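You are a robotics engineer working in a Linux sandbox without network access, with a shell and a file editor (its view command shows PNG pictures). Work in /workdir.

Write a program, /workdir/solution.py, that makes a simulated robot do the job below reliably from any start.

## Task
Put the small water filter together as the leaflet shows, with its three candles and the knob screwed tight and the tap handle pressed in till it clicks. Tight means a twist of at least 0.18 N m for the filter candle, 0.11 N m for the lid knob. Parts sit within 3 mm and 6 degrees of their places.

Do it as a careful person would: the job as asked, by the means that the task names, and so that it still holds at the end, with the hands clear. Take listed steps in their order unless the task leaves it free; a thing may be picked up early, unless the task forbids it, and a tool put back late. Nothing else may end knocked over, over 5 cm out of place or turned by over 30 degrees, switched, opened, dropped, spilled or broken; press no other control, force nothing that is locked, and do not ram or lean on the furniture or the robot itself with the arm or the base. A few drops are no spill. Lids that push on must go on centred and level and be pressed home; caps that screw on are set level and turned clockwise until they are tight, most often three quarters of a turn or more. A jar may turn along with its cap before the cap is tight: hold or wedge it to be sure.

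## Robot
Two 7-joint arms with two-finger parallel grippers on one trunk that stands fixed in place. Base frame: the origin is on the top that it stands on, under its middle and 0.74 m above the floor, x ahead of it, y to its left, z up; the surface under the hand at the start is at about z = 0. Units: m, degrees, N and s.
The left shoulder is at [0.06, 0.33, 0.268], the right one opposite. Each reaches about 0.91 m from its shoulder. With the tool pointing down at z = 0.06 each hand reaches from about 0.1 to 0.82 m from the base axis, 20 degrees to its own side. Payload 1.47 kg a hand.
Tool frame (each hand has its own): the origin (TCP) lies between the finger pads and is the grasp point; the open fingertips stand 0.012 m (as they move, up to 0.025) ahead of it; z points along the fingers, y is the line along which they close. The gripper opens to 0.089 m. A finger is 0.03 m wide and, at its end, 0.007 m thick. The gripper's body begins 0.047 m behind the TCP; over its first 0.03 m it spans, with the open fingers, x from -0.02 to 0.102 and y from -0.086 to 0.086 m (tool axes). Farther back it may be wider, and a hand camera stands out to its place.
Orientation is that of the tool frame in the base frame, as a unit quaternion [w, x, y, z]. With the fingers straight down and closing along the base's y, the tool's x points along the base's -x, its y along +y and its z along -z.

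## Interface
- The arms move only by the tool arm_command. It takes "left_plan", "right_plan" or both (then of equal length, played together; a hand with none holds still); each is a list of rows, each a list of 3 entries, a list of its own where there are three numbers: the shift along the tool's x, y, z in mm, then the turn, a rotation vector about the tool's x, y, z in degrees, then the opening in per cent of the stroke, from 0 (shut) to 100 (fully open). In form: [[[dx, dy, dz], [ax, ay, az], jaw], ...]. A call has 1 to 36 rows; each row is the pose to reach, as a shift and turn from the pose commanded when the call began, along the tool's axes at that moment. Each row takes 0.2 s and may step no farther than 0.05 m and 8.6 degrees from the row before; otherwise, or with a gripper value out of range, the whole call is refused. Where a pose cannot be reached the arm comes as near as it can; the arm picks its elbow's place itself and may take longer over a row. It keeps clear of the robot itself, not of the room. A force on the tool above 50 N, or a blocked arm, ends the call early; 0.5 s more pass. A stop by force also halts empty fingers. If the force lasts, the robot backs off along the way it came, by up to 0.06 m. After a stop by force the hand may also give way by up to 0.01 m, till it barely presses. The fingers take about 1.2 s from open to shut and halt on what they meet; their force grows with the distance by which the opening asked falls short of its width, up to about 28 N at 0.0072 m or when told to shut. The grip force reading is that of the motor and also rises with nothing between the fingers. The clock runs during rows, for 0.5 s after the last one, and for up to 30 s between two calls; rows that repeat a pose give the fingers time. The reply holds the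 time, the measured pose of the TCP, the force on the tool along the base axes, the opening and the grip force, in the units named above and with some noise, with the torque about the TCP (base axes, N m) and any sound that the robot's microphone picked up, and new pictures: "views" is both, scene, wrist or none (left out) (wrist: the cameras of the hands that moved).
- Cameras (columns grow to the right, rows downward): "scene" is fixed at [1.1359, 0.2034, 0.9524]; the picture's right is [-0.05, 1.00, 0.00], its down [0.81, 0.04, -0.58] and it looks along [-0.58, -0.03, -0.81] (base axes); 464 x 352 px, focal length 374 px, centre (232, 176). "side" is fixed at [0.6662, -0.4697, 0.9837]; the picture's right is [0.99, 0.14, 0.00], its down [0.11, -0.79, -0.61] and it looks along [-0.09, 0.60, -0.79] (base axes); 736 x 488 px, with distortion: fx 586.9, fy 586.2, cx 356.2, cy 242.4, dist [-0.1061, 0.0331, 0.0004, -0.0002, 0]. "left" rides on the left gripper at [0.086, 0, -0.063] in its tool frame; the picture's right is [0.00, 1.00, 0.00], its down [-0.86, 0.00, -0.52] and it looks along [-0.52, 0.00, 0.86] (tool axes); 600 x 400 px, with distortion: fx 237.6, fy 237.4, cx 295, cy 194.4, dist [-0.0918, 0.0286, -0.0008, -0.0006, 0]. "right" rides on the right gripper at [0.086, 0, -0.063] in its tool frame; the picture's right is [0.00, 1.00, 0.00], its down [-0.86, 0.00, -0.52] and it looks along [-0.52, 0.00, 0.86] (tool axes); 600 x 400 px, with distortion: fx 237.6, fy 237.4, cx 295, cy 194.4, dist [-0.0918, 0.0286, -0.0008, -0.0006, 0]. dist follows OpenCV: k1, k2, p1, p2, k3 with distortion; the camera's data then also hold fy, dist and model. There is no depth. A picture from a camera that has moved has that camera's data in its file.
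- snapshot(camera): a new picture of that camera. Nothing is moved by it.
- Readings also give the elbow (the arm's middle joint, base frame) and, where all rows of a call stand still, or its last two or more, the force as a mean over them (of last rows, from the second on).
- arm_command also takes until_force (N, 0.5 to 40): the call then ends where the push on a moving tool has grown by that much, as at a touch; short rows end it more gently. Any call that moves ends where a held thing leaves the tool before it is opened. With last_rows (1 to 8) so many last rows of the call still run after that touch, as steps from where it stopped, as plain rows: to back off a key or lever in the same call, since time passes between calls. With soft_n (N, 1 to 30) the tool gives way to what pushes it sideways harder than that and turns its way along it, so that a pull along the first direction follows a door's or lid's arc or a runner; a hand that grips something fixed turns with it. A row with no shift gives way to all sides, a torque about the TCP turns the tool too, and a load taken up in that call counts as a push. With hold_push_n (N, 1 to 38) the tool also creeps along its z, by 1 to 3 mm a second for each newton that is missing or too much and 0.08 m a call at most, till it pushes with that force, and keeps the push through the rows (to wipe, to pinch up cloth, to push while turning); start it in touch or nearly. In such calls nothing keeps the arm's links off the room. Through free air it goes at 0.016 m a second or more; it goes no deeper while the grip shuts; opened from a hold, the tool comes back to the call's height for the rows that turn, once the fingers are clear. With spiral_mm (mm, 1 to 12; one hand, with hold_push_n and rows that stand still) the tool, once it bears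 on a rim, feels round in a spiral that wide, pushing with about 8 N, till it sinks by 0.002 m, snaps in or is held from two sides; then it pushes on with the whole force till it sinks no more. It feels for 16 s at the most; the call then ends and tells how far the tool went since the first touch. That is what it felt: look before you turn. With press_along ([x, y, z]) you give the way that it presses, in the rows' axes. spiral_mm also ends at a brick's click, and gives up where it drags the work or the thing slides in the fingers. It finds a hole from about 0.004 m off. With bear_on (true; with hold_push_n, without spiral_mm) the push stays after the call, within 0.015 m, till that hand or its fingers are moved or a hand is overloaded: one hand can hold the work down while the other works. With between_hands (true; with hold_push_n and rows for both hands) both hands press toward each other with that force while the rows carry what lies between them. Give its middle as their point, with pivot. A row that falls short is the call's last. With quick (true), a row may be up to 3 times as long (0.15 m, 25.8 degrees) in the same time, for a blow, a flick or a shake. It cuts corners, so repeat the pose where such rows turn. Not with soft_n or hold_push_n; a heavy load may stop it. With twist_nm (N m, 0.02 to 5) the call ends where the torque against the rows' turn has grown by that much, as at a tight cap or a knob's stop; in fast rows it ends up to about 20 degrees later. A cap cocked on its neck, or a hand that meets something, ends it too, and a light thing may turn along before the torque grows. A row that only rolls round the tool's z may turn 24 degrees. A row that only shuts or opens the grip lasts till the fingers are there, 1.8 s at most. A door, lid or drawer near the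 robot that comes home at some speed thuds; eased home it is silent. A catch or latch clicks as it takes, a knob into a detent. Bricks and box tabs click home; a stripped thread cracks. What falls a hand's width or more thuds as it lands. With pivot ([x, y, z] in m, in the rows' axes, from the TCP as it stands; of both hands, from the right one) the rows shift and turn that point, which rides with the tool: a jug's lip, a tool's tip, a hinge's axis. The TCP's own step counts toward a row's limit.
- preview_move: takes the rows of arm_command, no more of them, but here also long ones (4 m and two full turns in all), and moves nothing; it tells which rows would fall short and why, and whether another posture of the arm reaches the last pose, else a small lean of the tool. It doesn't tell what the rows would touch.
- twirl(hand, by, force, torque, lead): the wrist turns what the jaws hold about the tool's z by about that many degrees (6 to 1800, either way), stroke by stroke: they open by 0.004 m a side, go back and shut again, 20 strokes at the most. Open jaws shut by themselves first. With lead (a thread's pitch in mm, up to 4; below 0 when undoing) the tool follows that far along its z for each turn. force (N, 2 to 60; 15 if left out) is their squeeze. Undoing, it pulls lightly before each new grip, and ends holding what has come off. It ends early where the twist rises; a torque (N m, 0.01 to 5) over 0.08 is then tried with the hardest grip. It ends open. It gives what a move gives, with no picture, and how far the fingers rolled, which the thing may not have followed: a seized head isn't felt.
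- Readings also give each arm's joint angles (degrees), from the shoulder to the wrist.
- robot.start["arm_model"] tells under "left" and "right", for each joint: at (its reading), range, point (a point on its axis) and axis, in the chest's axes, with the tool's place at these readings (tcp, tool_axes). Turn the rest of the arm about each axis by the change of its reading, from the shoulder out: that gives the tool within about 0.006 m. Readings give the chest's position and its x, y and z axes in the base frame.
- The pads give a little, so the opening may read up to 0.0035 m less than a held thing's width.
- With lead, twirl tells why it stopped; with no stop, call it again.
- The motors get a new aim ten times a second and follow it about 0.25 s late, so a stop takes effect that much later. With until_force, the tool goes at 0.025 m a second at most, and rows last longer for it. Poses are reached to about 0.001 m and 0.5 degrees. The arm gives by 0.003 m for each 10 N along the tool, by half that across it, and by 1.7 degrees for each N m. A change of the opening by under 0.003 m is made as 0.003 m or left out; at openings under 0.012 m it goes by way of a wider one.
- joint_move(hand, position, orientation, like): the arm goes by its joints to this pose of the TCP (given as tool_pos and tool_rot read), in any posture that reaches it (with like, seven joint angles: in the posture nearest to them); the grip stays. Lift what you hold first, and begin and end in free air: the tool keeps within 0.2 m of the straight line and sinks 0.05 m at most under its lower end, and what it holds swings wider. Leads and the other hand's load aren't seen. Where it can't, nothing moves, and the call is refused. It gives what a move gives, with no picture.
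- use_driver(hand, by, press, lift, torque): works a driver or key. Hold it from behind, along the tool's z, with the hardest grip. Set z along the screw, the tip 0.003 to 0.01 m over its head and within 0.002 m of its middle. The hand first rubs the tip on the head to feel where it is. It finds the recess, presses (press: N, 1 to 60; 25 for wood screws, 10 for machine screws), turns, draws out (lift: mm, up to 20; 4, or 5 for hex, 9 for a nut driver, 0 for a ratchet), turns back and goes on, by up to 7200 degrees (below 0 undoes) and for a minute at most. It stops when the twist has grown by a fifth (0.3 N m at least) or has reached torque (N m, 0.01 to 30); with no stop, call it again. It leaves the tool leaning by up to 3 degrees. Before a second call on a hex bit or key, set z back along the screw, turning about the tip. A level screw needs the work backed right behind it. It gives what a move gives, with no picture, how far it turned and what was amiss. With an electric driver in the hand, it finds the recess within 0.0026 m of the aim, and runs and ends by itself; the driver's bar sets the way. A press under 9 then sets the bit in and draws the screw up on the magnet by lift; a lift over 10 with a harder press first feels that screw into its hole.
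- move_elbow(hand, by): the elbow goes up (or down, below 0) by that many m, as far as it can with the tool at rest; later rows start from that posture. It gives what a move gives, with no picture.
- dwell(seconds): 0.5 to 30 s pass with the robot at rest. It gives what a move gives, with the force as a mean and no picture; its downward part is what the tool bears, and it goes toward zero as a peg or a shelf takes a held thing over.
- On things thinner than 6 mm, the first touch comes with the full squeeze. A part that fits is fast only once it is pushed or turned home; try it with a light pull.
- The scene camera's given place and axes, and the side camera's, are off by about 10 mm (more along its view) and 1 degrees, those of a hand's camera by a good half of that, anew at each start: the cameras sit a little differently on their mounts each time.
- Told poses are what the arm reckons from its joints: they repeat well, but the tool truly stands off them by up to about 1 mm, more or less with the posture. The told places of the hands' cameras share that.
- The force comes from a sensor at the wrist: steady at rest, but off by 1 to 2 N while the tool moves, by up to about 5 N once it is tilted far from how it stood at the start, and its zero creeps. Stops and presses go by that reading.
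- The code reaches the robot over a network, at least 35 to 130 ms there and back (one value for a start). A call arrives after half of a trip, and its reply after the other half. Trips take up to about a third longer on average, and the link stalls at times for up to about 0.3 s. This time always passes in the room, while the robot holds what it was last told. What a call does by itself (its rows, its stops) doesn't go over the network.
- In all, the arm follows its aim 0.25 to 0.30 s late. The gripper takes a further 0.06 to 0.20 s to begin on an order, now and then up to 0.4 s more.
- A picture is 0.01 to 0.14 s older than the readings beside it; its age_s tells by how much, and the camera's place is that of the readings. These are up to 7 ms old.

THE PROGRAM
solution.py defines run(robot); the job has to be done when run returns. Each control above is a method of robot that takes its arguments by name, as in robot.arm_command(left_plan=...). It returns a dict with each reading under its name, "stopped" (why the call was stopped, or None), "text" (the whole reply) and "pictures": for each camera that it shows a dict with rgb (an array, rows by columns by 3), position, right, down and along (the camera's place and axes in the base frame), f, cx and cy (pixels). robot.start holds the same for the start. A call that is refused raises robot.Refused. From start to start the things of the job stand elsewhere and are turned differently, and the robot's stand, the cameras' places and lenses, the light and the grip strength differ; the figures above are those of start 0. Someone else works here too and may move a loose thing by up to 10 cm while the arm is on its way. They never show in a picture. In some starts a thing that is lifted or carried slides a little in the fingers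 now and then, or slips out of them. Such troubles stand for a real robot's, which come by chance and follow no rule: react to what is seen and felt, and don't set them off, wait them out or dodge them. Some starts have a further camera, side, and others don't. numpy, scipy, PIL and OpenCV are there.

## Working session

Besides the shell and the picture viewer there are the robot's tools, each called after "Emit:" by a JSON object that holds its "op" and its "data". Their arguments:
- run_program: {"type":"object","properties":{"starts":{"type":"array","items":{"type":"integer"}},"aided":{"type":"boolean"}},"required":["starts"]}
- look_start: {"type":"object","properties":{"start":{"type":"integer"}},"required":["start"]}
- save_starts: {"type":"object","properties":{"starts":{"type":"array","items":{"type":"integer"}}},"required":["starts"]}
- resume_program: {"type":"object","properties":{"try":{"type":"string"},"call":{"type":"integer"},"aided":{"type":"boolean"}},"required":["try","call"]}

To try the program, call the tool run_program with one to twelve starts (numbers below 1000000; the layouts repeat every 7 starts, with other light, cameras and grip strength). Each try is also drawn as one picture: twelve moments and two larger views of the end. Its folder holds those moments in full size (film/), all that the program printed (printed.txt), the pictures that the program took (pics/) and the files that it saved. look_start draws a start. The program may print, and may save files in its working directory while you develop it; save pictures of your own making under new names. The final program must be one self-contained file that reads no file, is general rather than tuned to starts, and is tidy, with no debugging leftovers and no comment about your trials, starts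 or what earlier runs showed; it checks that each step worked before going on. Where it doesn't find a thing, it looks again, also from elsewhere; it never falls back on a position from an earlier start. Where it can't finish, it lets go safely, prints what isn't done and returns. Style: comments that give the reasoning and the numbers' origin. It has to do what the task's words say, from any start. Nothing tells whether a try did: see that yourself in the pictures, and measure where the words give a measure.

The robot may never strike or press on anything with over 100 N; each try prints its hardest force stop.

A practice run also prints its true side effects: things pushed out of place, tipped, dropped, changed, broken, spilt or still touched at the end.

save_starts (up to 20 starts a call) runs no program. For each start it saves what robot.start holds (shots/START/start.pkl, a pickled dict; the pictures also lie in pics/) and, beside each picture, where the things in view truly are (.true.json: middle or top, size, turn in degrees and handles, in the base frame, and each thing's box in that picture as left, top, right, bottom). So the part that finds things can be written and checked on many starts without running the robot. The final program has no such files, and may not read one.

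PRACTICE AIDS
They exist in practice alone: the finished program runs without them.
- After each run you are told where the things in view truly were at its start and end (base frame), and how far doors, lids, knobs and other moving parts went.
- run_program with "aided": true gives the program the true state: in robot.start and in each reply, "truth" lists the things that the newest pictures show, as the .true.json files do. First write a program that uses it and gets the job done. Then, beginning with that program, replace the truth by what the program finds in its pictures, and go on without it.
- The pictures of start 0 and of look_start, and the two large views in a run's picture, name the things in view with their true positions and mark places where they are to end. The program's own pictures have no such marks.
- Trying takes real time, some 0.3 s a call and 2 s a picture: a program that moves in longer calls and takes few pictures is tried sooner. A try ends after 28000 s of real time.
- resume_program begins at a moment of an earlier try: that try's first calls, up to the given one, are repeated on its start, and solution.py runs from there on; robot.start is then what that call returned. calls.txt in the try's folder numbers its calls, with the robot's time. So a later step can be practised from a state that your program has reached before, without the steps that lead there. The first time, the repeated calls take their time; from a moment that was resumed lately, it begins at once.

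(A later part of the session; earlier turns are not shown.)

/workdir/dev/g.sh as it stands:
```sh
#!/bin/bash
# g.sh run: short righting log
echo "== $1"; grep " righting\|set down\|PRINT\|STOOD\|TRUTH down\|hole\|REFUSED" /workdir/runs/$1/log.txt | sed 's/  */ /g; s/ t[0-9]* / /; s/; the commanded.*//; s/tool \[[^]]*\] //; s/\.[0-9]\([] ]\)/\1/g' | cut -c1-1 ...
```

Emit:
{"op": "run_program", "data": {"starts": [1,3,4,5], "aided": true}}

```text
start 1: the program ran to its end; ended at 1644 s after 985 calls; force stops 0; side effects: none; picture: runs/033_start1/film.png
truly, at the start (base frame, m): small filter tank middle [0.424, 0.05, 0.068], turned 65.0 degrees; mineral cartridge middle [0.633, 0.467, 0.049], turned 148.0 degrees; candle plate middle [0.619, 0.286, 0.017], turned 135.0 degrees; candle seal middle [0.648, -0.002, 0.004], turned 18.0 degrees; candle seal middle [0.584, 0.133, 0.004], turned -44.0 degrees; candle seal middle [0.604, 0.065, 0.004], turned 164.0 degrees; large gasket middle [0.137, 0.055, 0.029], turned -43.0 degrees; upper chamber middle [0.296, -0.12, 0.058], turned -11.0 degrees; strainer middle [0.137, 0.055, 0.012], turned -43.0 degrees; small filter lid middle [0.729, 0.157, 0.022], turned -135.0 degrees; tap handle middle [0.508, 0.162, 0.018], turned -30.0 degrees; filter candle middle [0.759, 0.415, 0.043], turned 119.0 degrees; filter candle middle [0.712, 0.356, 0.043], turned 112.0 degrees; filter candle middle [0.455, 0.23, 0.043], turned -42.0 degrees; lid knob middle [0.562, 0.202, 0.011], turned -45.0 degrees; water filter leaflet middle [0.405, 0.482, 0.133], turned 46.0 degrees
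truly, at the end (base frame, m): small filter tank middle [0.424, 0.05, 0.068], turned 65.0 degrees; mineral cartridge middle [0.61, 0.423, 0.049], turned 132.0 degrees; candle plate middle [0.619, 0.286, 0.017], turned 135.0 degrees; candle seal middle [0.648, -0.002, 0.004], turned 18.0 degrees; candle seal middle [0.583, 0.13, 0.004], turned -46.0 degrees; candle seal middle [0.604, 0.065, 0.004], turned 164.0 degrees; large gasket middle [0.137, 0.055, 0.029], turned -43.0 degrees; upper chamber middle [0.296, -0.12, 0.058], turned -11.0 degrees; strainer middle [0.137, 0.055, 0.012], turned -43.0 degrees; small filter lid middle [0.729, 0.157, 0.022], turned -135.0 degrees; tap handle middle [0.482, -0.132, 0.011], turned 57.0 degrees; filter candle middle [0.759, 0.415, 0.043], turned 119.0 degrees; filter candle middle [0.712, 0.356, 0.043], turned 112.0 degrees; filter candle middle [0.452, 0.246, 0.043], turned -20.0 degrees; lid knob middle [0.349, 0.143, 0.016], turned 26.0 degrees; water filter leaflet middle [0.405, 0.482, 0.133], turned 46.0 degrees
#415 handle the handle does not stand up
#665 handle the handle does not stand up
#765 candle the candle is not where it seemed to be
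#925 knob the fingers met something beside the knob
#983 knob the fingers met something beside the knob
end at 985 1644.5 real 1722

start 3: the program ran to its end; ended at 921 s after 511 calls; force stops 0; side effects: none; picture: runs/033_start3/film.png
truly, at the start (base frame, m): small filter tank middle [0.457, 0.075, 0.068], turned 57.0 degrees; mineral cartridge middle [0.64, 0.508, 0.049], turned 141.0 degrees; candle plate middle [0.603, 0.306, 0.017], turned 134.0 degrees; candle seal middle [0.637, 0.03, 0.004], turned 25.0 degrees; candle seal middle [0.616, 0.149, 0.004], turned -45.0 degrees; candle seal middle [0.647, 0.111, 0.004], turned 134.0 degrees; large gasket middle [0.221, 0.029, 0.029], turned -25.0 degrees; upper chamber middle [0.386, -0.156, 0.058], turned -55.0 degrees; strainer middle [0.221, 0.029, 0.012], turned -25.0 degrees; small filter lid middle [0.736, 0.191, 0.022], turned -130.0 degrees; tap handle middle [0.561, 0.195, 0.018], turned -59.0 degrees; filter candle middle [0.57, 0.446, 0.043], turned 156.0 degrees; filter candle middle [0.721, 0.36, 0.043], turned 161.0 degrees; filter candle middle [0.431, 0.273, 0.043], turned -35.0 degrees; lid knob middle [0.508, 0.246, 0.011], turned -55.0 degrees; water filter leaflet middle [0.395, 0.513, 0.133], turned 50.0 degrees
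truly, at the end (base frame, m): small filter tank middle [0.457, 0.075, 0.068], turned 57.0 degrees; mineral cartridge middle [0.625, 0.453, 0.049], turned 146.0 degrees; candle plate middle [0.603, 0.306, 0.017], turned 134.0 degrees; candle seal middle [0.637, 0.03, 0.004], turned 25.0 degrees; candle seal middle [0.616, 0.149, 0.004], turned -45.0 degrees; candle seal middle [0.647, 0.11, 0.004], turned 133.0 degrees; large gasket middle [0.221, 0.029, 0.029], turned -25.0 degrees; upper chamber middle [0.386, -0.156, 0.058], turned -55.0 degrees; strainer middle [0.221, 0.029, 0.012], turned -25.0 degrees; small filter lid middle [0.736, 0.191, 0.022], turned -130.0 degrees; tap handle middle [0.415, 0.211, 0.011], turned 38.0 degrees; filter candle middle [0.545, 0.441, 0.043], turned 141.0 degrees; filter candle middle [0.58, 0.094, 0.043], turned -15.0 degrees; filter candle middle [0.431, 0.273, 0.043], turned -35.0 degrees; lid knob middle [0.502, 0.252, 0.011], turned 178.0 degrees; water filter leaflet middle [0.392, 0.518, 0.133], turned 51.0 degrees
#211 handle the fingers met something beside the handle
#271 handle the fingers met something beside the handle
#374 candle stopped in row 3 (left hand): the arm was blocked (forearm on something outside); the commanded pose is now the measured one
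end at 511 920.9 real 1044

start 4: the program ran to its end; ended at 682 s after 393 calls; force stops 0; side effects: none; picture: runs/033_start4/film.png
truly, at the start (base frame, m): small filter tank middle [0.446, 0.065, 0.068], turned 51.0 degrees; mineral cartridge middle [0.584, 0.518, 0.049], turned 130.0 degrees; candle plate middle [0.617, 0.307, 0.017], turned 135.0 degrees; candle seal middle [0.645, -0.01, 0.004], turned 67.0 degrees; candle seal middle [0.575, 0.116, 0.004], turned -38.0 degrees; candle seal middle [0.692, 0.061, 0.004], turned 134.0 degrees; large gasket middle [0.198, -0.004, 0.029], turned -25.0 degrees; upper chamber middle [0.371, -0.105, 0.058], turned -46.0 degrees; strainer middle [0.198, -0.004, 0.012], turned -25.0 degrees; small filter lid middle [0.755, 0.172, 0.022], turned -149.0 degrees; tap handle middle [0.524, 0.165, 0.018], turned -45.0 degrees; filter candle middle [0.719, 0.362, 0.043], turned 139.0 degrees; filter candle middle [0.646, 0.461, 0.043], turned 153.0 degrees; filter candle middle [0.485, 0.245, 0.043], turned -74.0 degrees; lid knob middle [0.562, 0.202, 0.011], turned -45.0 degrees; water filter leaflet middle [0.379, 0.543, 0.133], turned 46.0 degrees
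truly, at the end (base frame, m): small filter tank middle [0.446, 0.065, 0.068], turned 51.0 degrees; mineral cartridge middle [0.575, 0.51, 0.049], turned 112.0 degrees; candle plate middle [0.616, 0.305, 0.017], turned 135.0 degrees; candle seal middle [0.645, -0.01, 0.004], turned 67.0 degrees; candle seal middle [0.577, 0.114, 0.004], turned -39.0 degrees; candle seal middle [0.71, 0.113, 0.013], turned -49.0 degrees; large gasket middle [0.198, -0.004, 0.029], turned -25.0 degrees; upper chamber middle [0.371, -0.105, 0.058], turned -46.0 degrees; strainer middle [0.198, -0.004, 0.012], turned -25.0 degrees; small filter lid middle [0.755, 0.172, 0.022], turned -149.0 degrees; tap handle middle [0.523, 0.164, 0.018], turned -63.0 degrees; filter candle middle [0.719, 0.362, 0.043], turned 138.0 degrees; filter candle middle [0.417, 0.33, 0.02], turned 176.0 degrees; filter candle middle [0.485, 0.245, 0.043], turned -74.0 degrees; lid knob middle [0.558, 0.14, 0.016], turned -14.0 degrees
#272 candle the fingers met something beside the candle
#370 candle the fingers met something beside the candle
end at 393 682.1 real 758

start 5: the program ran to its end; ended at 1534 s after 879 calls; force stops 0; side effects: none; picture: runs/033_start5/film.png
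truly, at the start (base frame, m): small filter tank middle [0.44, 0.051, 0.068], turned 68.0 degrees; mineral cartridge middle [0.644, 0.496, 0.049], turned 159.0 degrees; candle plate middle [0.619, 0.286, 0.017], turned 135.0 degrees; candle seal middle [0.614, 0.008, 0.004], turned 43.0 degrees; candle seal middle [0.598, 0.11, 0.004], turned -32.0 degrees; candle seal middle [0.647, -0.031, 0.004], turned 116.0 degrees; large gasket middle [0.137, 0.069, 0.029], turned -30.0 degrees; upper chamber middle [0.325, -0.125, 0.058], turned -49.0 degrees; strainer middle [0.137, 0.069, 0.012], turned -30.0 degrees; small filter lid middle [0.743, 0.141, 0.022], turned -135.0 degrees; tap handle middle [0.515, 0.169, 0.018], turned -58.0 degrees; filter candle middle [0.738, 0.442, 0.043], turned 130.0 degrees; filter candle middle [0.561, 0.418, 0.043], turned 160.0 degrees; filter candle middle [0.386, 0.255, 0.043], turned -78.0 degrees; lid knob middle [0.562, 0.202, 0.011], turned -45.0 degrees; water filter leaflet middle [0.402, 0.496, 0.133], turned 42.0 degrees
truly, at the end (base frame, m): small filter tank middle [0.44, 0.051, 0.068], turned 68.0 degrees; mineral cartridge middle [0.603, 0.455, 0.049], turned 161.0 degrees; candle plate middle [0.619, 0.286, 0.017], turned 135.0 degrees; candle seal middle [0.546, -0.083, 0.013], turned 175.0 degrees; candle seal middle [0.598, 0.11, 0.004], turned -32.0 degrees; candle seal middle [0.647, -0.031, 0.004], turned 116.0 degrees; large gasket middle [0.137, 0.069, 0.029], turned -30.0 degrees; upper chamber middle [0.325, -0.125, 0.058], turned -49.0 degrees; strainer middle [0.137, 0.069, 0.012], turned -30.0 degrees; small filter lid middle [0.743, 0.141, 0.022], turned -135.0 degrees; tap handle middle [0.528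, -0.095, 0.011], turned 50.0 degrees; filter candle middle [0.738, 0.442, 0.043], turned 130.0 degrees; filter candle middle [0.559, 0.418, 0.043], turned 161.0 degrees; filter candle middle [0.535, 0.169, 0.043], turned -21.0 degrees; lid knob middle [0.485, 0.239, 0.011], turned -49.0 degrees; water filter leaflet middle [0.402, 0.496, 0.133], turned 42.0 degrees
#423 handle the handle does not stand up
#681 handle the handle does not stand up
end at 879 1534.3 real 1555
```

```bash
cd /workdir; dev/g.sh 033_start1 | awk 'NR<=11 || /#(7|8|9)[0-9][0-9] /'; dev/g.sh 033_start3; dev/g.sh 033_start4; dev/g.sh 033_start5 | awk 'NR<=10 || /#(7|8|9)[0-9][0-9] /'
```

```text
== 033_start1
#206 righting [562 66 30] lean 30 False [28 61 0. 54 -2 93 -4] 13 38
#217 set down [447 240 32] 39 1000 [ 0 16 0. 133 36 49 39. ]
#225 TRUTH down handle off [-0 -0 1] tilt 110 yaw -24
#248 righting [445. 234 26] lean 0 False [ 13 10. 0. 144 -0. 25 80] 36 38
#257 set down [ 472 -104 28] 40 1000 [46 39 0. 95 0. 45 -6]
#263 TRUTH down handle off [-0. 0 1] tilt 110 yaw -143
#285 righting [ 472 -104 26] lean 0 False [46 39 0. 95 -0. 44 -7] 37 38
#294 set down [ 471 -103 28] 39 1000 [46 39. 0. 96 -0. 44 -7]
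#300 TRUTH down handle off [-0 0 2. ] tilt 110 yaw -143
#322 righting [ 471 -104 26] lean 0 False [46 39 0. 95 -0. 44 -6] 37 38
#704 STOOD seal
#724 righting [571 169 30] lean 30 60 [17 52 0. 70 0 86 0] 4 39
#734 set down [ 487 -106 40] 7 1000 [ 26 59 0. 70 55 84 -132]
#742 TRUTH down candle off [ 0.48 0.46 -0.22] tilt 1 yaw -114
#765 PRINT candle the candle is not where it seemed to be
#818 righting [512 -43 30] lean 0 False [ 39 37. 0. 99 -0. 43 -74] 14 39
#827 set down [446 257 32] 27 27 [ 10 8 0. 145. 0. 26 -63]
#834 TRUTH down candle off [-0 0 1. ] tilt 90 yaw 16
#856 righting [444 264 30] lean 38 52 [ -3 10 0. 145 73 39 -143] 26 39
#867 set down [460 239 62] 31 1000 [ 20. 43 0. 88 -11 99 -12]
#875 TRUTH down candle off [1 0 0] tilt 1 yaw -20
#898 STOOD candle
#918 hole 0.9003
#918 righting [351 147 30] lean 30 False [ 21 3 0. 154 64 33 43] -12 33
#925 PRINT knob the fingers met something beside the knob
#978 hole 0.8644
#978 righting [356 148 40] lean 45 False [ 9 13 0. 142. 50 57 29] -16 33
#983 PRINT knob the fingers met something beside the knob
== 033_start3
#204 righting [417 212 29] lean 15 False [ 13 11 0. 139 18 39 -144. ] 0 35
#211 PRINT handle the fingers met something beside the handle
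#264 righting [417 213 29] lean 15 False [ 13 11 0. 139 18 40. 35] -5 35
#271 PRINT handle the fingers met something beside the handle
#291 STOOD cartridge
#311 STOOD seal
#331 righting [764 369 30] lean 0 False [-3 63 0. 50 -0. 65 8] 7 39
#341 set down [649 568 32] 48 55 [-22. 45 0. 83 -0. 50 89]
#348 TRUTH down candle off [-0.84 0.57 0.76] tilt 90 yaw -158
#370 righting [645 576 29] lean 45 45 [ -36 57 0. 69. 45 74 -128] 33 39
#374 PRINT candle stopped in row 3 (left hand): the arm was blocked (forearm on something outside)
#427 righting [646 573 30] lean 30 60 [-31 51. 0. 76 33 62 60] 10 39
#438 set down [583 103 61] 30 1000 [ 3 46 0. 91 59 77 -138]
#446 TRUTH down candle off [0 1. 0] tilt 0 yaw -15
#469 STOOD candle
#489 STOOD candle
#509 hole 0.9247
#509 STOOD knob
== 033_start4
#204 STOOD handle
#224 STOOD cartridge
#244 STOOD seal
#264 righting [684 394 30] lean 30 56 [ 3 53 0. 71 -29 69 124] 3 39
#272 PRINT candle the fingers met something beside the candle
#326 righting [683 400 30] lean 0 False [ -6 44 0. 86 -0. 49 101] 6 39
#333 set down [417 342 32] 29 65 [ -1 3 0. 152 -0. 24 -94]
#340 TRUTH down candle off [0.81 0.29 0.49] tilt 91 yaw 176
#362 righting [417 350 30] lean 38 51 [-20 14 0. 139 43 53 31] 43 39
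#370 PRINT candle the fingers met something beside the candle
#391 hole 0.9788
#391 STOOD knob
== 033_start5
#209 righting [451 199 26] lean 0 False [ 18 12 0. 141 0. 26 104] 10 38
#218 set down [544 -95 29] 37 1000 [41 47 0. 80 0. 51 7]
#225 TRUTH down handle off [-0 -0 1] tilt 110 yaw 57
#247 righting [543 -95 26] lean 0 False [41 47 0. 81. -0. 51 9] 33 38
#257 set down [544 -95. 29] 37 1000 [41 47 0. 80 -0. 51 9]
#264 TRUTH down handle off [-0 0 2] tilt 110 yaw 58
#287 righting [543 -94 26] lean 0 False [41 47 0. 81 -0. 51 10] 33 38
#297 set down [541 -97 29] 36 1000 [41 47 0. 81. -0. 51 -9]
#304 TRUTH down handle off [ 0 -0 1] tilt 110 yaw 39
#700 STOOD cartridge
#720 righting [ 479 -167. 29] lean 15 41 [50 40 0. 98 -0 25 3] 13 27
#729 set down [542 -90 32] 32 1000 [ 53 58 0. 66 -41. 74 -54]
#737 TRUTH down seal off [-0.43 -0.14 0.97] tilt 33 yaw 174
#760 STOOD seal
#780 righting [343. 228 30] lean 15 False [ 16 2 0. 151 6 40 16] 32 39
#789 set down [388 239 31] 21 34 [ 17. -0 0. 158 -40 19 -80]
#794 TRUTH down candle off [ 0.69 -0.11 0.51] tilt 90 yaw 135
#815 righting [396. 247 30] lean 38 51 [ -0 19 0. 130 28 62 22] 27 39
#826 set down [539 177 62] 34 1000 [ -0 37 0. 101 45 75 -141]
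#834 TRUTH down candle off [-0.31 0.14 0.12] tilt 1 yaw -20
#857 STOOD candle
#877 hole 1.006
#877 STOOD knob
```

```bash
cd /workdir; ls; ls src dev; wc -l src/* dev/*.py; cat dev/mk.sh; cat dev/g.sh
```

```text
dev
pics
runs
shots
solution.py
src
start0
tmp
dev:
cal0.pkl
cal0.py
cal25.pkl
drop.py
drop2.py
e1.py
e10.py
e11.py
e12.py
e13.py
e14.py
e15.py
e16.py
e2.py
e3.py
e4.py
e5.py
e6.py
e7.py
e8.py
e9.py
g.sh
geo.py
harness.py
kin.py
lib0.py
lib1.py
m1.py
m2.py
m3.py
m4.py
mk.sh
mos.py
s1.py
sh.py
src_026
src_029
src_031
v1.py
v10.py
v11.py
v12.py
v2.py
v3.py
v4.py
v5.py
v6.py
v7.py
v8.py
v9.py
vt.py
w1.py
w2.py
w3.py
w4.py
w5.py

src:
a_core.py
b_vision.py
c2_fallen.py
c_parts.py
d_bench.py
e_job.py
   252 src/a_core.py
   282 src/b_vision.py
   159 src/c2_fallen.py
   127 src/c_parts.py
   548 src/d_bench.py
   415 src/e_job.py
    48 dev/cal0.py
    43 dev/drop.py
    41 dev/drop2.py
    13 dev/e1.py
    20 dev/e10.py
    32 dev/e11.py
    37 dev/e12.py
    54 dev/e13.py
    12 dev/e14.py
    18 dev/e15.py
    22 dev/e16.py
    27 dev/e2.py
    20 dev/e3.py
    19 dev/e4.py
    24 dev/e5.py
    19 dev/e6.py
    12 dev/e7.py
    21 dev/e8.py
    14 dev/e9.py
    57 dev/geo.py
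    61 dev/harness.py
    16 dev/kin.py
    87 dev/lib0.py
    88 dev/lib1.py
    34 dev/m1.py
    34 dev/m2.py
    11 dev/m3.py
    43 dev/m4.py
    17 dev/mos.py
    18 dev/s1.py
    12 dev/sh.py
    25 dev/v1.py
    18 dev/v10.py
    18 dev/v11.py
    16 dev/v12.py
    19 dev/v2.py
    15 dev/v3.py
    13 dev/v4.py
    15 dev/v5.py
     9 dev/v6.py
     8 dev/v7.py
    12 dev/v8.py
    10 dev/v9.py
    30 dev/vt.py
    17 dev/w1.py
    25 dev/w2.py
    11 dev/w3.py
    24 dev/w4.py
    17 dev/w5.py
  3059 total
#!/bin/bash
# mk.sh [run step]: development build, optionally resuming at a step of an earlier run
cd /workdir
cat src/a_core.py src/b_vision.py src/c_parts.py src/c2_fallen.py src/d_bench.py src/e_job.py dev/harness.py > solution.py
if [ -n "$1" ]; then echo "FROM=('$1',$2)" >> solution.py; python3 -c "import pickle;print('call',pickle.load(open('runs/$1/state%02d.pk'%$2,'rb'))['n'])"; else echo "FROM=None" >> solution.py; fi
python3 -m pyflakes solution.py 2>/dev/null | head; python3 -c "exec(open('solution.py').read())"
#!/bin/bash
# g.sh run: short righting log
echo "== $1"; grep " righting\|set down\|PRINT\|STOOD\|TRUTH down\|hole\|REFUSED" /workdir/runs/$1/log.txt | sed 's/  */ /g; s/ t[0-9]* / /; s/; the commanded.*//; s/tool \[[^]]*\] //; s/\.[0-9]\([] ]\)/\1/g' | cut -c1-120
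```

```bash
cd /workdir; cat src/a_core.py
```

```text
import itertools
import math

import cv2
import numpy as np
from scipy import ndimage
from scipy.optimize import least_squares, minimize
from scipy.spatial.transform import Rotation

MM = 1e-3
UP = np.array([0.0, 0.0, 1.0])


class Trouble(Exception):
    """A step did not go as it should. The job looks again and repeats the step."""


# ---------------------------------------------------------------------------------------------
# Geometry. Lengths are in metres and angles in degrees, in the base frame.
# ---------------------------------------------------------------------------------------------

def unit(angle):
    return np.array([math.cos(math.radians(angle)), math.sin(math.radians(angle))])


def bearing(vector):
    return math.degrees(math.atan2(vector[1], vector[0]))


def wrap(angle, period=360.0):
    return (angle + period / 2) % period - period / 2


def point(xy, z):
    return np.array([xy[0], xy[1], z], float)


def norm(vector):
    return float(np.linalg.norm(vector))


def turn(axis, angle):
    return Rotation.from_rotvec(np.radians(angle) * np.asarray(axis, float)).as_matrix()


def tool_axes(yaw, lean=0.0):
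    """Fingers down and the camera's side toward yaw; lean tips the fingers toward that side."""
    c, s = unit(yaw)
    return np.array([[c, s, 0], [s, -c, 0], [0, 0, -1.0]]) @ turn([0, 1, 0], lean)


def leans(rot):
    return rot[2, 2] > -0.95


def erect(rot):
    """The upright hand with the same yaw, in place of one that leans far."""
    return tool_axes(bearing(rot[:, 1]) + 90) if leans(rot) else rot


def fingertip(opening):
    """How far the fingertips stand ahead of the TCP: they swing on links 55 mm long."""
    return math.sqrt(0.055 ** 2 - (opening / 2 - 0.0089) ** 2) - 0.030


# ---------------------------------------------------------------------------------------------
# The arms
# ---------------------------------------------------------------------------------------------

STROKE = 0.0888         # the gripper's full opening
SHOULDER_Z = 0.268
UPPER_ARM = (0.293, 0.0525)     # along the link and across it, from robot.start["arm_model"]
FOREARM = (0.3425, 0.0775)
HAND = (0.246, 0.076)           # from the wrist to the TCP, along the tool and across it
ROLL_LIMIT = 168.0      # the last joint ends at 175 degrees; driven past it, the elbow swings out
LINK_RADII = np.array([0.05, 0.055, 0.065, 0.1, 0.1, 0.09, 0.08])   # see Arm.posture; the wrist's motor stands far out


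class Posture:
    """angles: of the joints. spare: how much reach is left. links: points along the hand and the forearm."""

    def __init__(self, angles, spare, links):
        self.angles, self.spare, self.links, self.roll = angles, spare, links, angles[6]
        self.possible = spare > 0.012 and abs(self.roll) < ROLL_LIMIT and angles[3] < 172 and -85 < angles[5] < 165


class Arm:
    """One arm. Its elbow is kept up, in the upright plane through shoulder and hand."""

    def __init__(self, robot, side, readings):
        self.robot, self.side, self.readings = robot, side, readings
        self.sign = 1 if side == "right" else -1
        self.shoulder = np.array(robot.start["arm_model"][side]["point"][0][:2])
        self.jaw = self.opening
        self.goal = (self.pos, self.rot)

    def read(self, name):
        return self.readings[f"{self.side}_{name}"]

    @property
    def pos(self):
        return np.array(self.read("tool_pos"), float)

    @property
    def rot(self):
        w, x, y, z = self.read("tool_rot")
        return Rotation.from_quat([x, y, z, w]).as_matrix()

    @property
    def yaw(self):
        return wrap(bearing(self.rot[:, 1]) + 90)

    @property
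    def opening(self):
        return self.read("opening")

    @property
    def force(self):
        return np.array(self.read("force"), float)

    @property
    def moment(self):
        return np.array(self.read("moment"), float)

    @property
    def roll_left(self):
        """How far the wrist can still roll clockwise."""
        return ROLL_LIMIT - self.sign * self.read("joint angles")[6]

    def holds(self, width, play=2.5 * MM):
        """Whether the fingers have stopped on something that wide. The pads give a little."""
        return abs(self.opening - width) < play and self.opening > self.jaw + 0.6 * MM

    def outward(self, xy):
        return bearing(np.asarray(xy)[:2] - self.shoulder)

    def posture(self, pos, rot):
        """The elbow-up posture for a pose.

        The wrist lies somewhere on a circle round the tool's axis. It is where the wrist's hinge
        comes square to the forearm, with the forearm rolled least."""
        fingers = rot[:, 2]
        behind = pos - HAND[0] * fingers
        first = np.cross(fingers, point(unit(self.outward(behind) + 90), 0))
        around = np.radians(np.arange(-180, 180, 3))[:, None]
        offset = (np.cos(around) * first + np.sin(around) * np.cross(fingers, first)) / norm(first)
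        wrist, hinge = behind - HAND[1] * offset, np.cross(offset, fingers)
        (x, y), rise = (wrist[:, :2] - self.shoulder).T, wrist[:, 2] - SHOULDER_Z
        swing, out = np.arctan2(y, x), np.hypot(x, y)
        a, b, span = norm(UPPER_ARM), norm(FOREARM), np.hypot(out, rise)
        d, bend_a, bend_b = np.clip(span, 0.1, a + b - 1e-4), *np.radians([bearing(UPPER_ARM), bearing(FOREARM)])
        lift = np.arctan2(out, rise) - np.arccos((a * a + d * d - b * b) / (2 * a * d)) - bend_a
        elbow = np.arccos((a * a + b * b - d * d) / (2 * a * b)) - bend_a - bend_b
        forearm = np.stack([np.sin(elbow - lift) * np.cos(swing), np.sin(elbow - lift) * np.sin(swing), -np.cos(elbow - lift)], 1)
        level = np.stack([-np.sin(swing), np.cos(swing), 0 * swing], 1)
        twist = np.arctan2((np.cross(level, hinge) * forearm).sum(1), (level * hinge).sum(1))
        k = np.argmin(3 * abs((forearm * hinge).sum(1)) + abs(twist))
        pitch = math.atan2(forearm[k] @ offset[k], forearm[k] @ fingers)
        roll = math.atan2(-offset[k] @ rot[:, 1], offset[k] @ rot[:, 0])
        angles = np.degrees([self.sign * swing[k], lift[k], 0, math.pi - elbow[k], self.sign * twist[k], pitch, self.sign * roll])
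        links = [pos - back * fingers for back in (0.13, 0.19, 0.25)] + [wrist[k] - back * forearm[k] for back in (0, 0.08, 0.16, 0.24)]
        return Posture(angles, a + b - span[k], np.array(links))

    def call(self, name, **args):
        reply = getattr(self.robot, name)(**args)
        self.readings.update(reply)
        if reply.get("heard"):
            self.readings["sounds"].append(reply["heard"])
        return reply

    def play(self, rows, **options):
        """Send (shift in m, turn in degrees) rows in the tool's axes; return why they stopped."""
        plan = [[(np.asarray(shift) / MM).tolist(), np.asarray(rotation, float).tolist(),
                 min(100.0, 100 * self.jaw / STROKE)] for shift, rotation in rows]
        stopped = self.call("arm_command", **{self.side + "_plan": plan}, views="none", **options)["stopped"]
        if stopped and "as was asked" not in stopped and "amount asked" not in stopped and "it sank" not in stopped:
            raise Trouble(stopped)
        return stopped

    def move(self, pos, rot=None, jaw=None, step=0.035, **options):
        """A straight line from the measured pose, so that earlier tracking errors don't add up."""
        self.goal = (np.array(pos, float), self.goal[1] if rot is None else rot)
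        self.jaw = self.jaw if jaw is None else jaw
        shift = self.rot.T @ (self.goal[0] - self.pos)
        rotation = Rotation.from_matrix(self.rot.T @ self.goal[1]).as_rotvec(degrees=True)
        count = min(36, max(1, math.ceil(max(norm(shift) / step, norm(rotation) / 7))))
        return self.play([(shift * k / count, rotation * k / count) for k in range(1, count + 1)], **options)

    def to_height(self, z, **options):
        return self.move(point(self.goal[0], z), **options)

    def settle(self):
        """Joint friction leaves the tool up to a millimetre off: measure at rest and correct."""
        self.call("dwell", seconds=0.5)
        for _ in range(2):
            tilt = Rotation.from_matrix(self.rot.T @ self.goal[1]).as_rotvec(degrees=True)
            if norm(self.goal[0] - self.pos) < 0.4 * MM and norm(tilt[:2]) < 0.3:
                break
            self.move(self.goal[0])
        if norm(self.goal[0] - self.pos) > 3 * MM or (self.rot * self.goal[1]).sum() < 1 + 2 * math.cos(math.radians(3)):
            raise Trouble("the hand does not get to its place")

    def travel(self, pos, rot, bound_for=None):
        """By the joints, into the posture that suits the place it is bound for after that.

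        Between two elbow-up postures the hand stays level and arches upward."""
        x, y, z, w = Rotation.from_matrix(rot).as_quat()
        self.goal = (np.array(pos, float), rot)
        stopped = self.call("joint_move", hand=self.side, position=self.goal[0].tolist(),
                            orientation=[float(v) for v in (w, x, y, z)],
                            like=self.posture(pos if bound_for is None else bound_for, rot).angles.tolist())["stopped"]
        if stopped:
            raise Trouble(stopped)

    def grip(self, width):
        self.jaw = width
        self.play([(np.zeros(3), np.zeros(3))])

    def press(self, force):
        """Creep straight down until the tool bears with that force."""
        self.play([(np.zeros(3), np.zeros(3))] * 3, hold_push_n=force, press_along=(-self.rot[2]).tolist())

    def sink(self, force):
        """Press on for as long as the tool keeps sinking."""
        for _ in range(5):
            before = self.pos[2]
            self.press(force)
            if before - self.pos[2] < 0.7 * MM or self.force[2] > force - 1.5:
                break

    def ease(self):
        """Take the load off. Under a press the arm gives by about 0.5 mm a newton."""
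        self.play([(self.rot[2] * 0.5 * MM * max(0.0, self.force[2] - 1), np.zeros(3))])

    def bear(self, force):
        """Change the downward push to that force by position, so that the arm stays stiff.

        A pressing arm also shoves outward; drawing in by 0.15 mm a newton and giving way to what
        is left over keeps the push upright."""
        more = force - self.force[2]
        aside = 0.2 * self.force[:2] - 0.12 * more * unit(self.outward(self.pos))
        self.play([(self.rot.T @ point(aside, -0.5 * more) * MM, np.zeros(3))] * 2)

    def roll(self, angle, step, about=None, **options):
        """Turn clockwise, seen from above, about the upright line through the TCP or another point."""
        count, down = math.ceil(abs(angle) / step), -self.rot[2]
        arm = np.zeros(3) if about is None else self.rot.T @ (self.pos - about)
        if about is None:
            down = np.array([0.0, 0.0, 1.0])    # only a pure roll may take long steps
        angles = angle * np.arange(1, count + 1) / count
        self.goal = (self.goal[0], turn(UP, -angle) @ self.goal[1])
        return self.play([(turn(down, a) @ arm - arm, a * down) for a in angles], **options)
```

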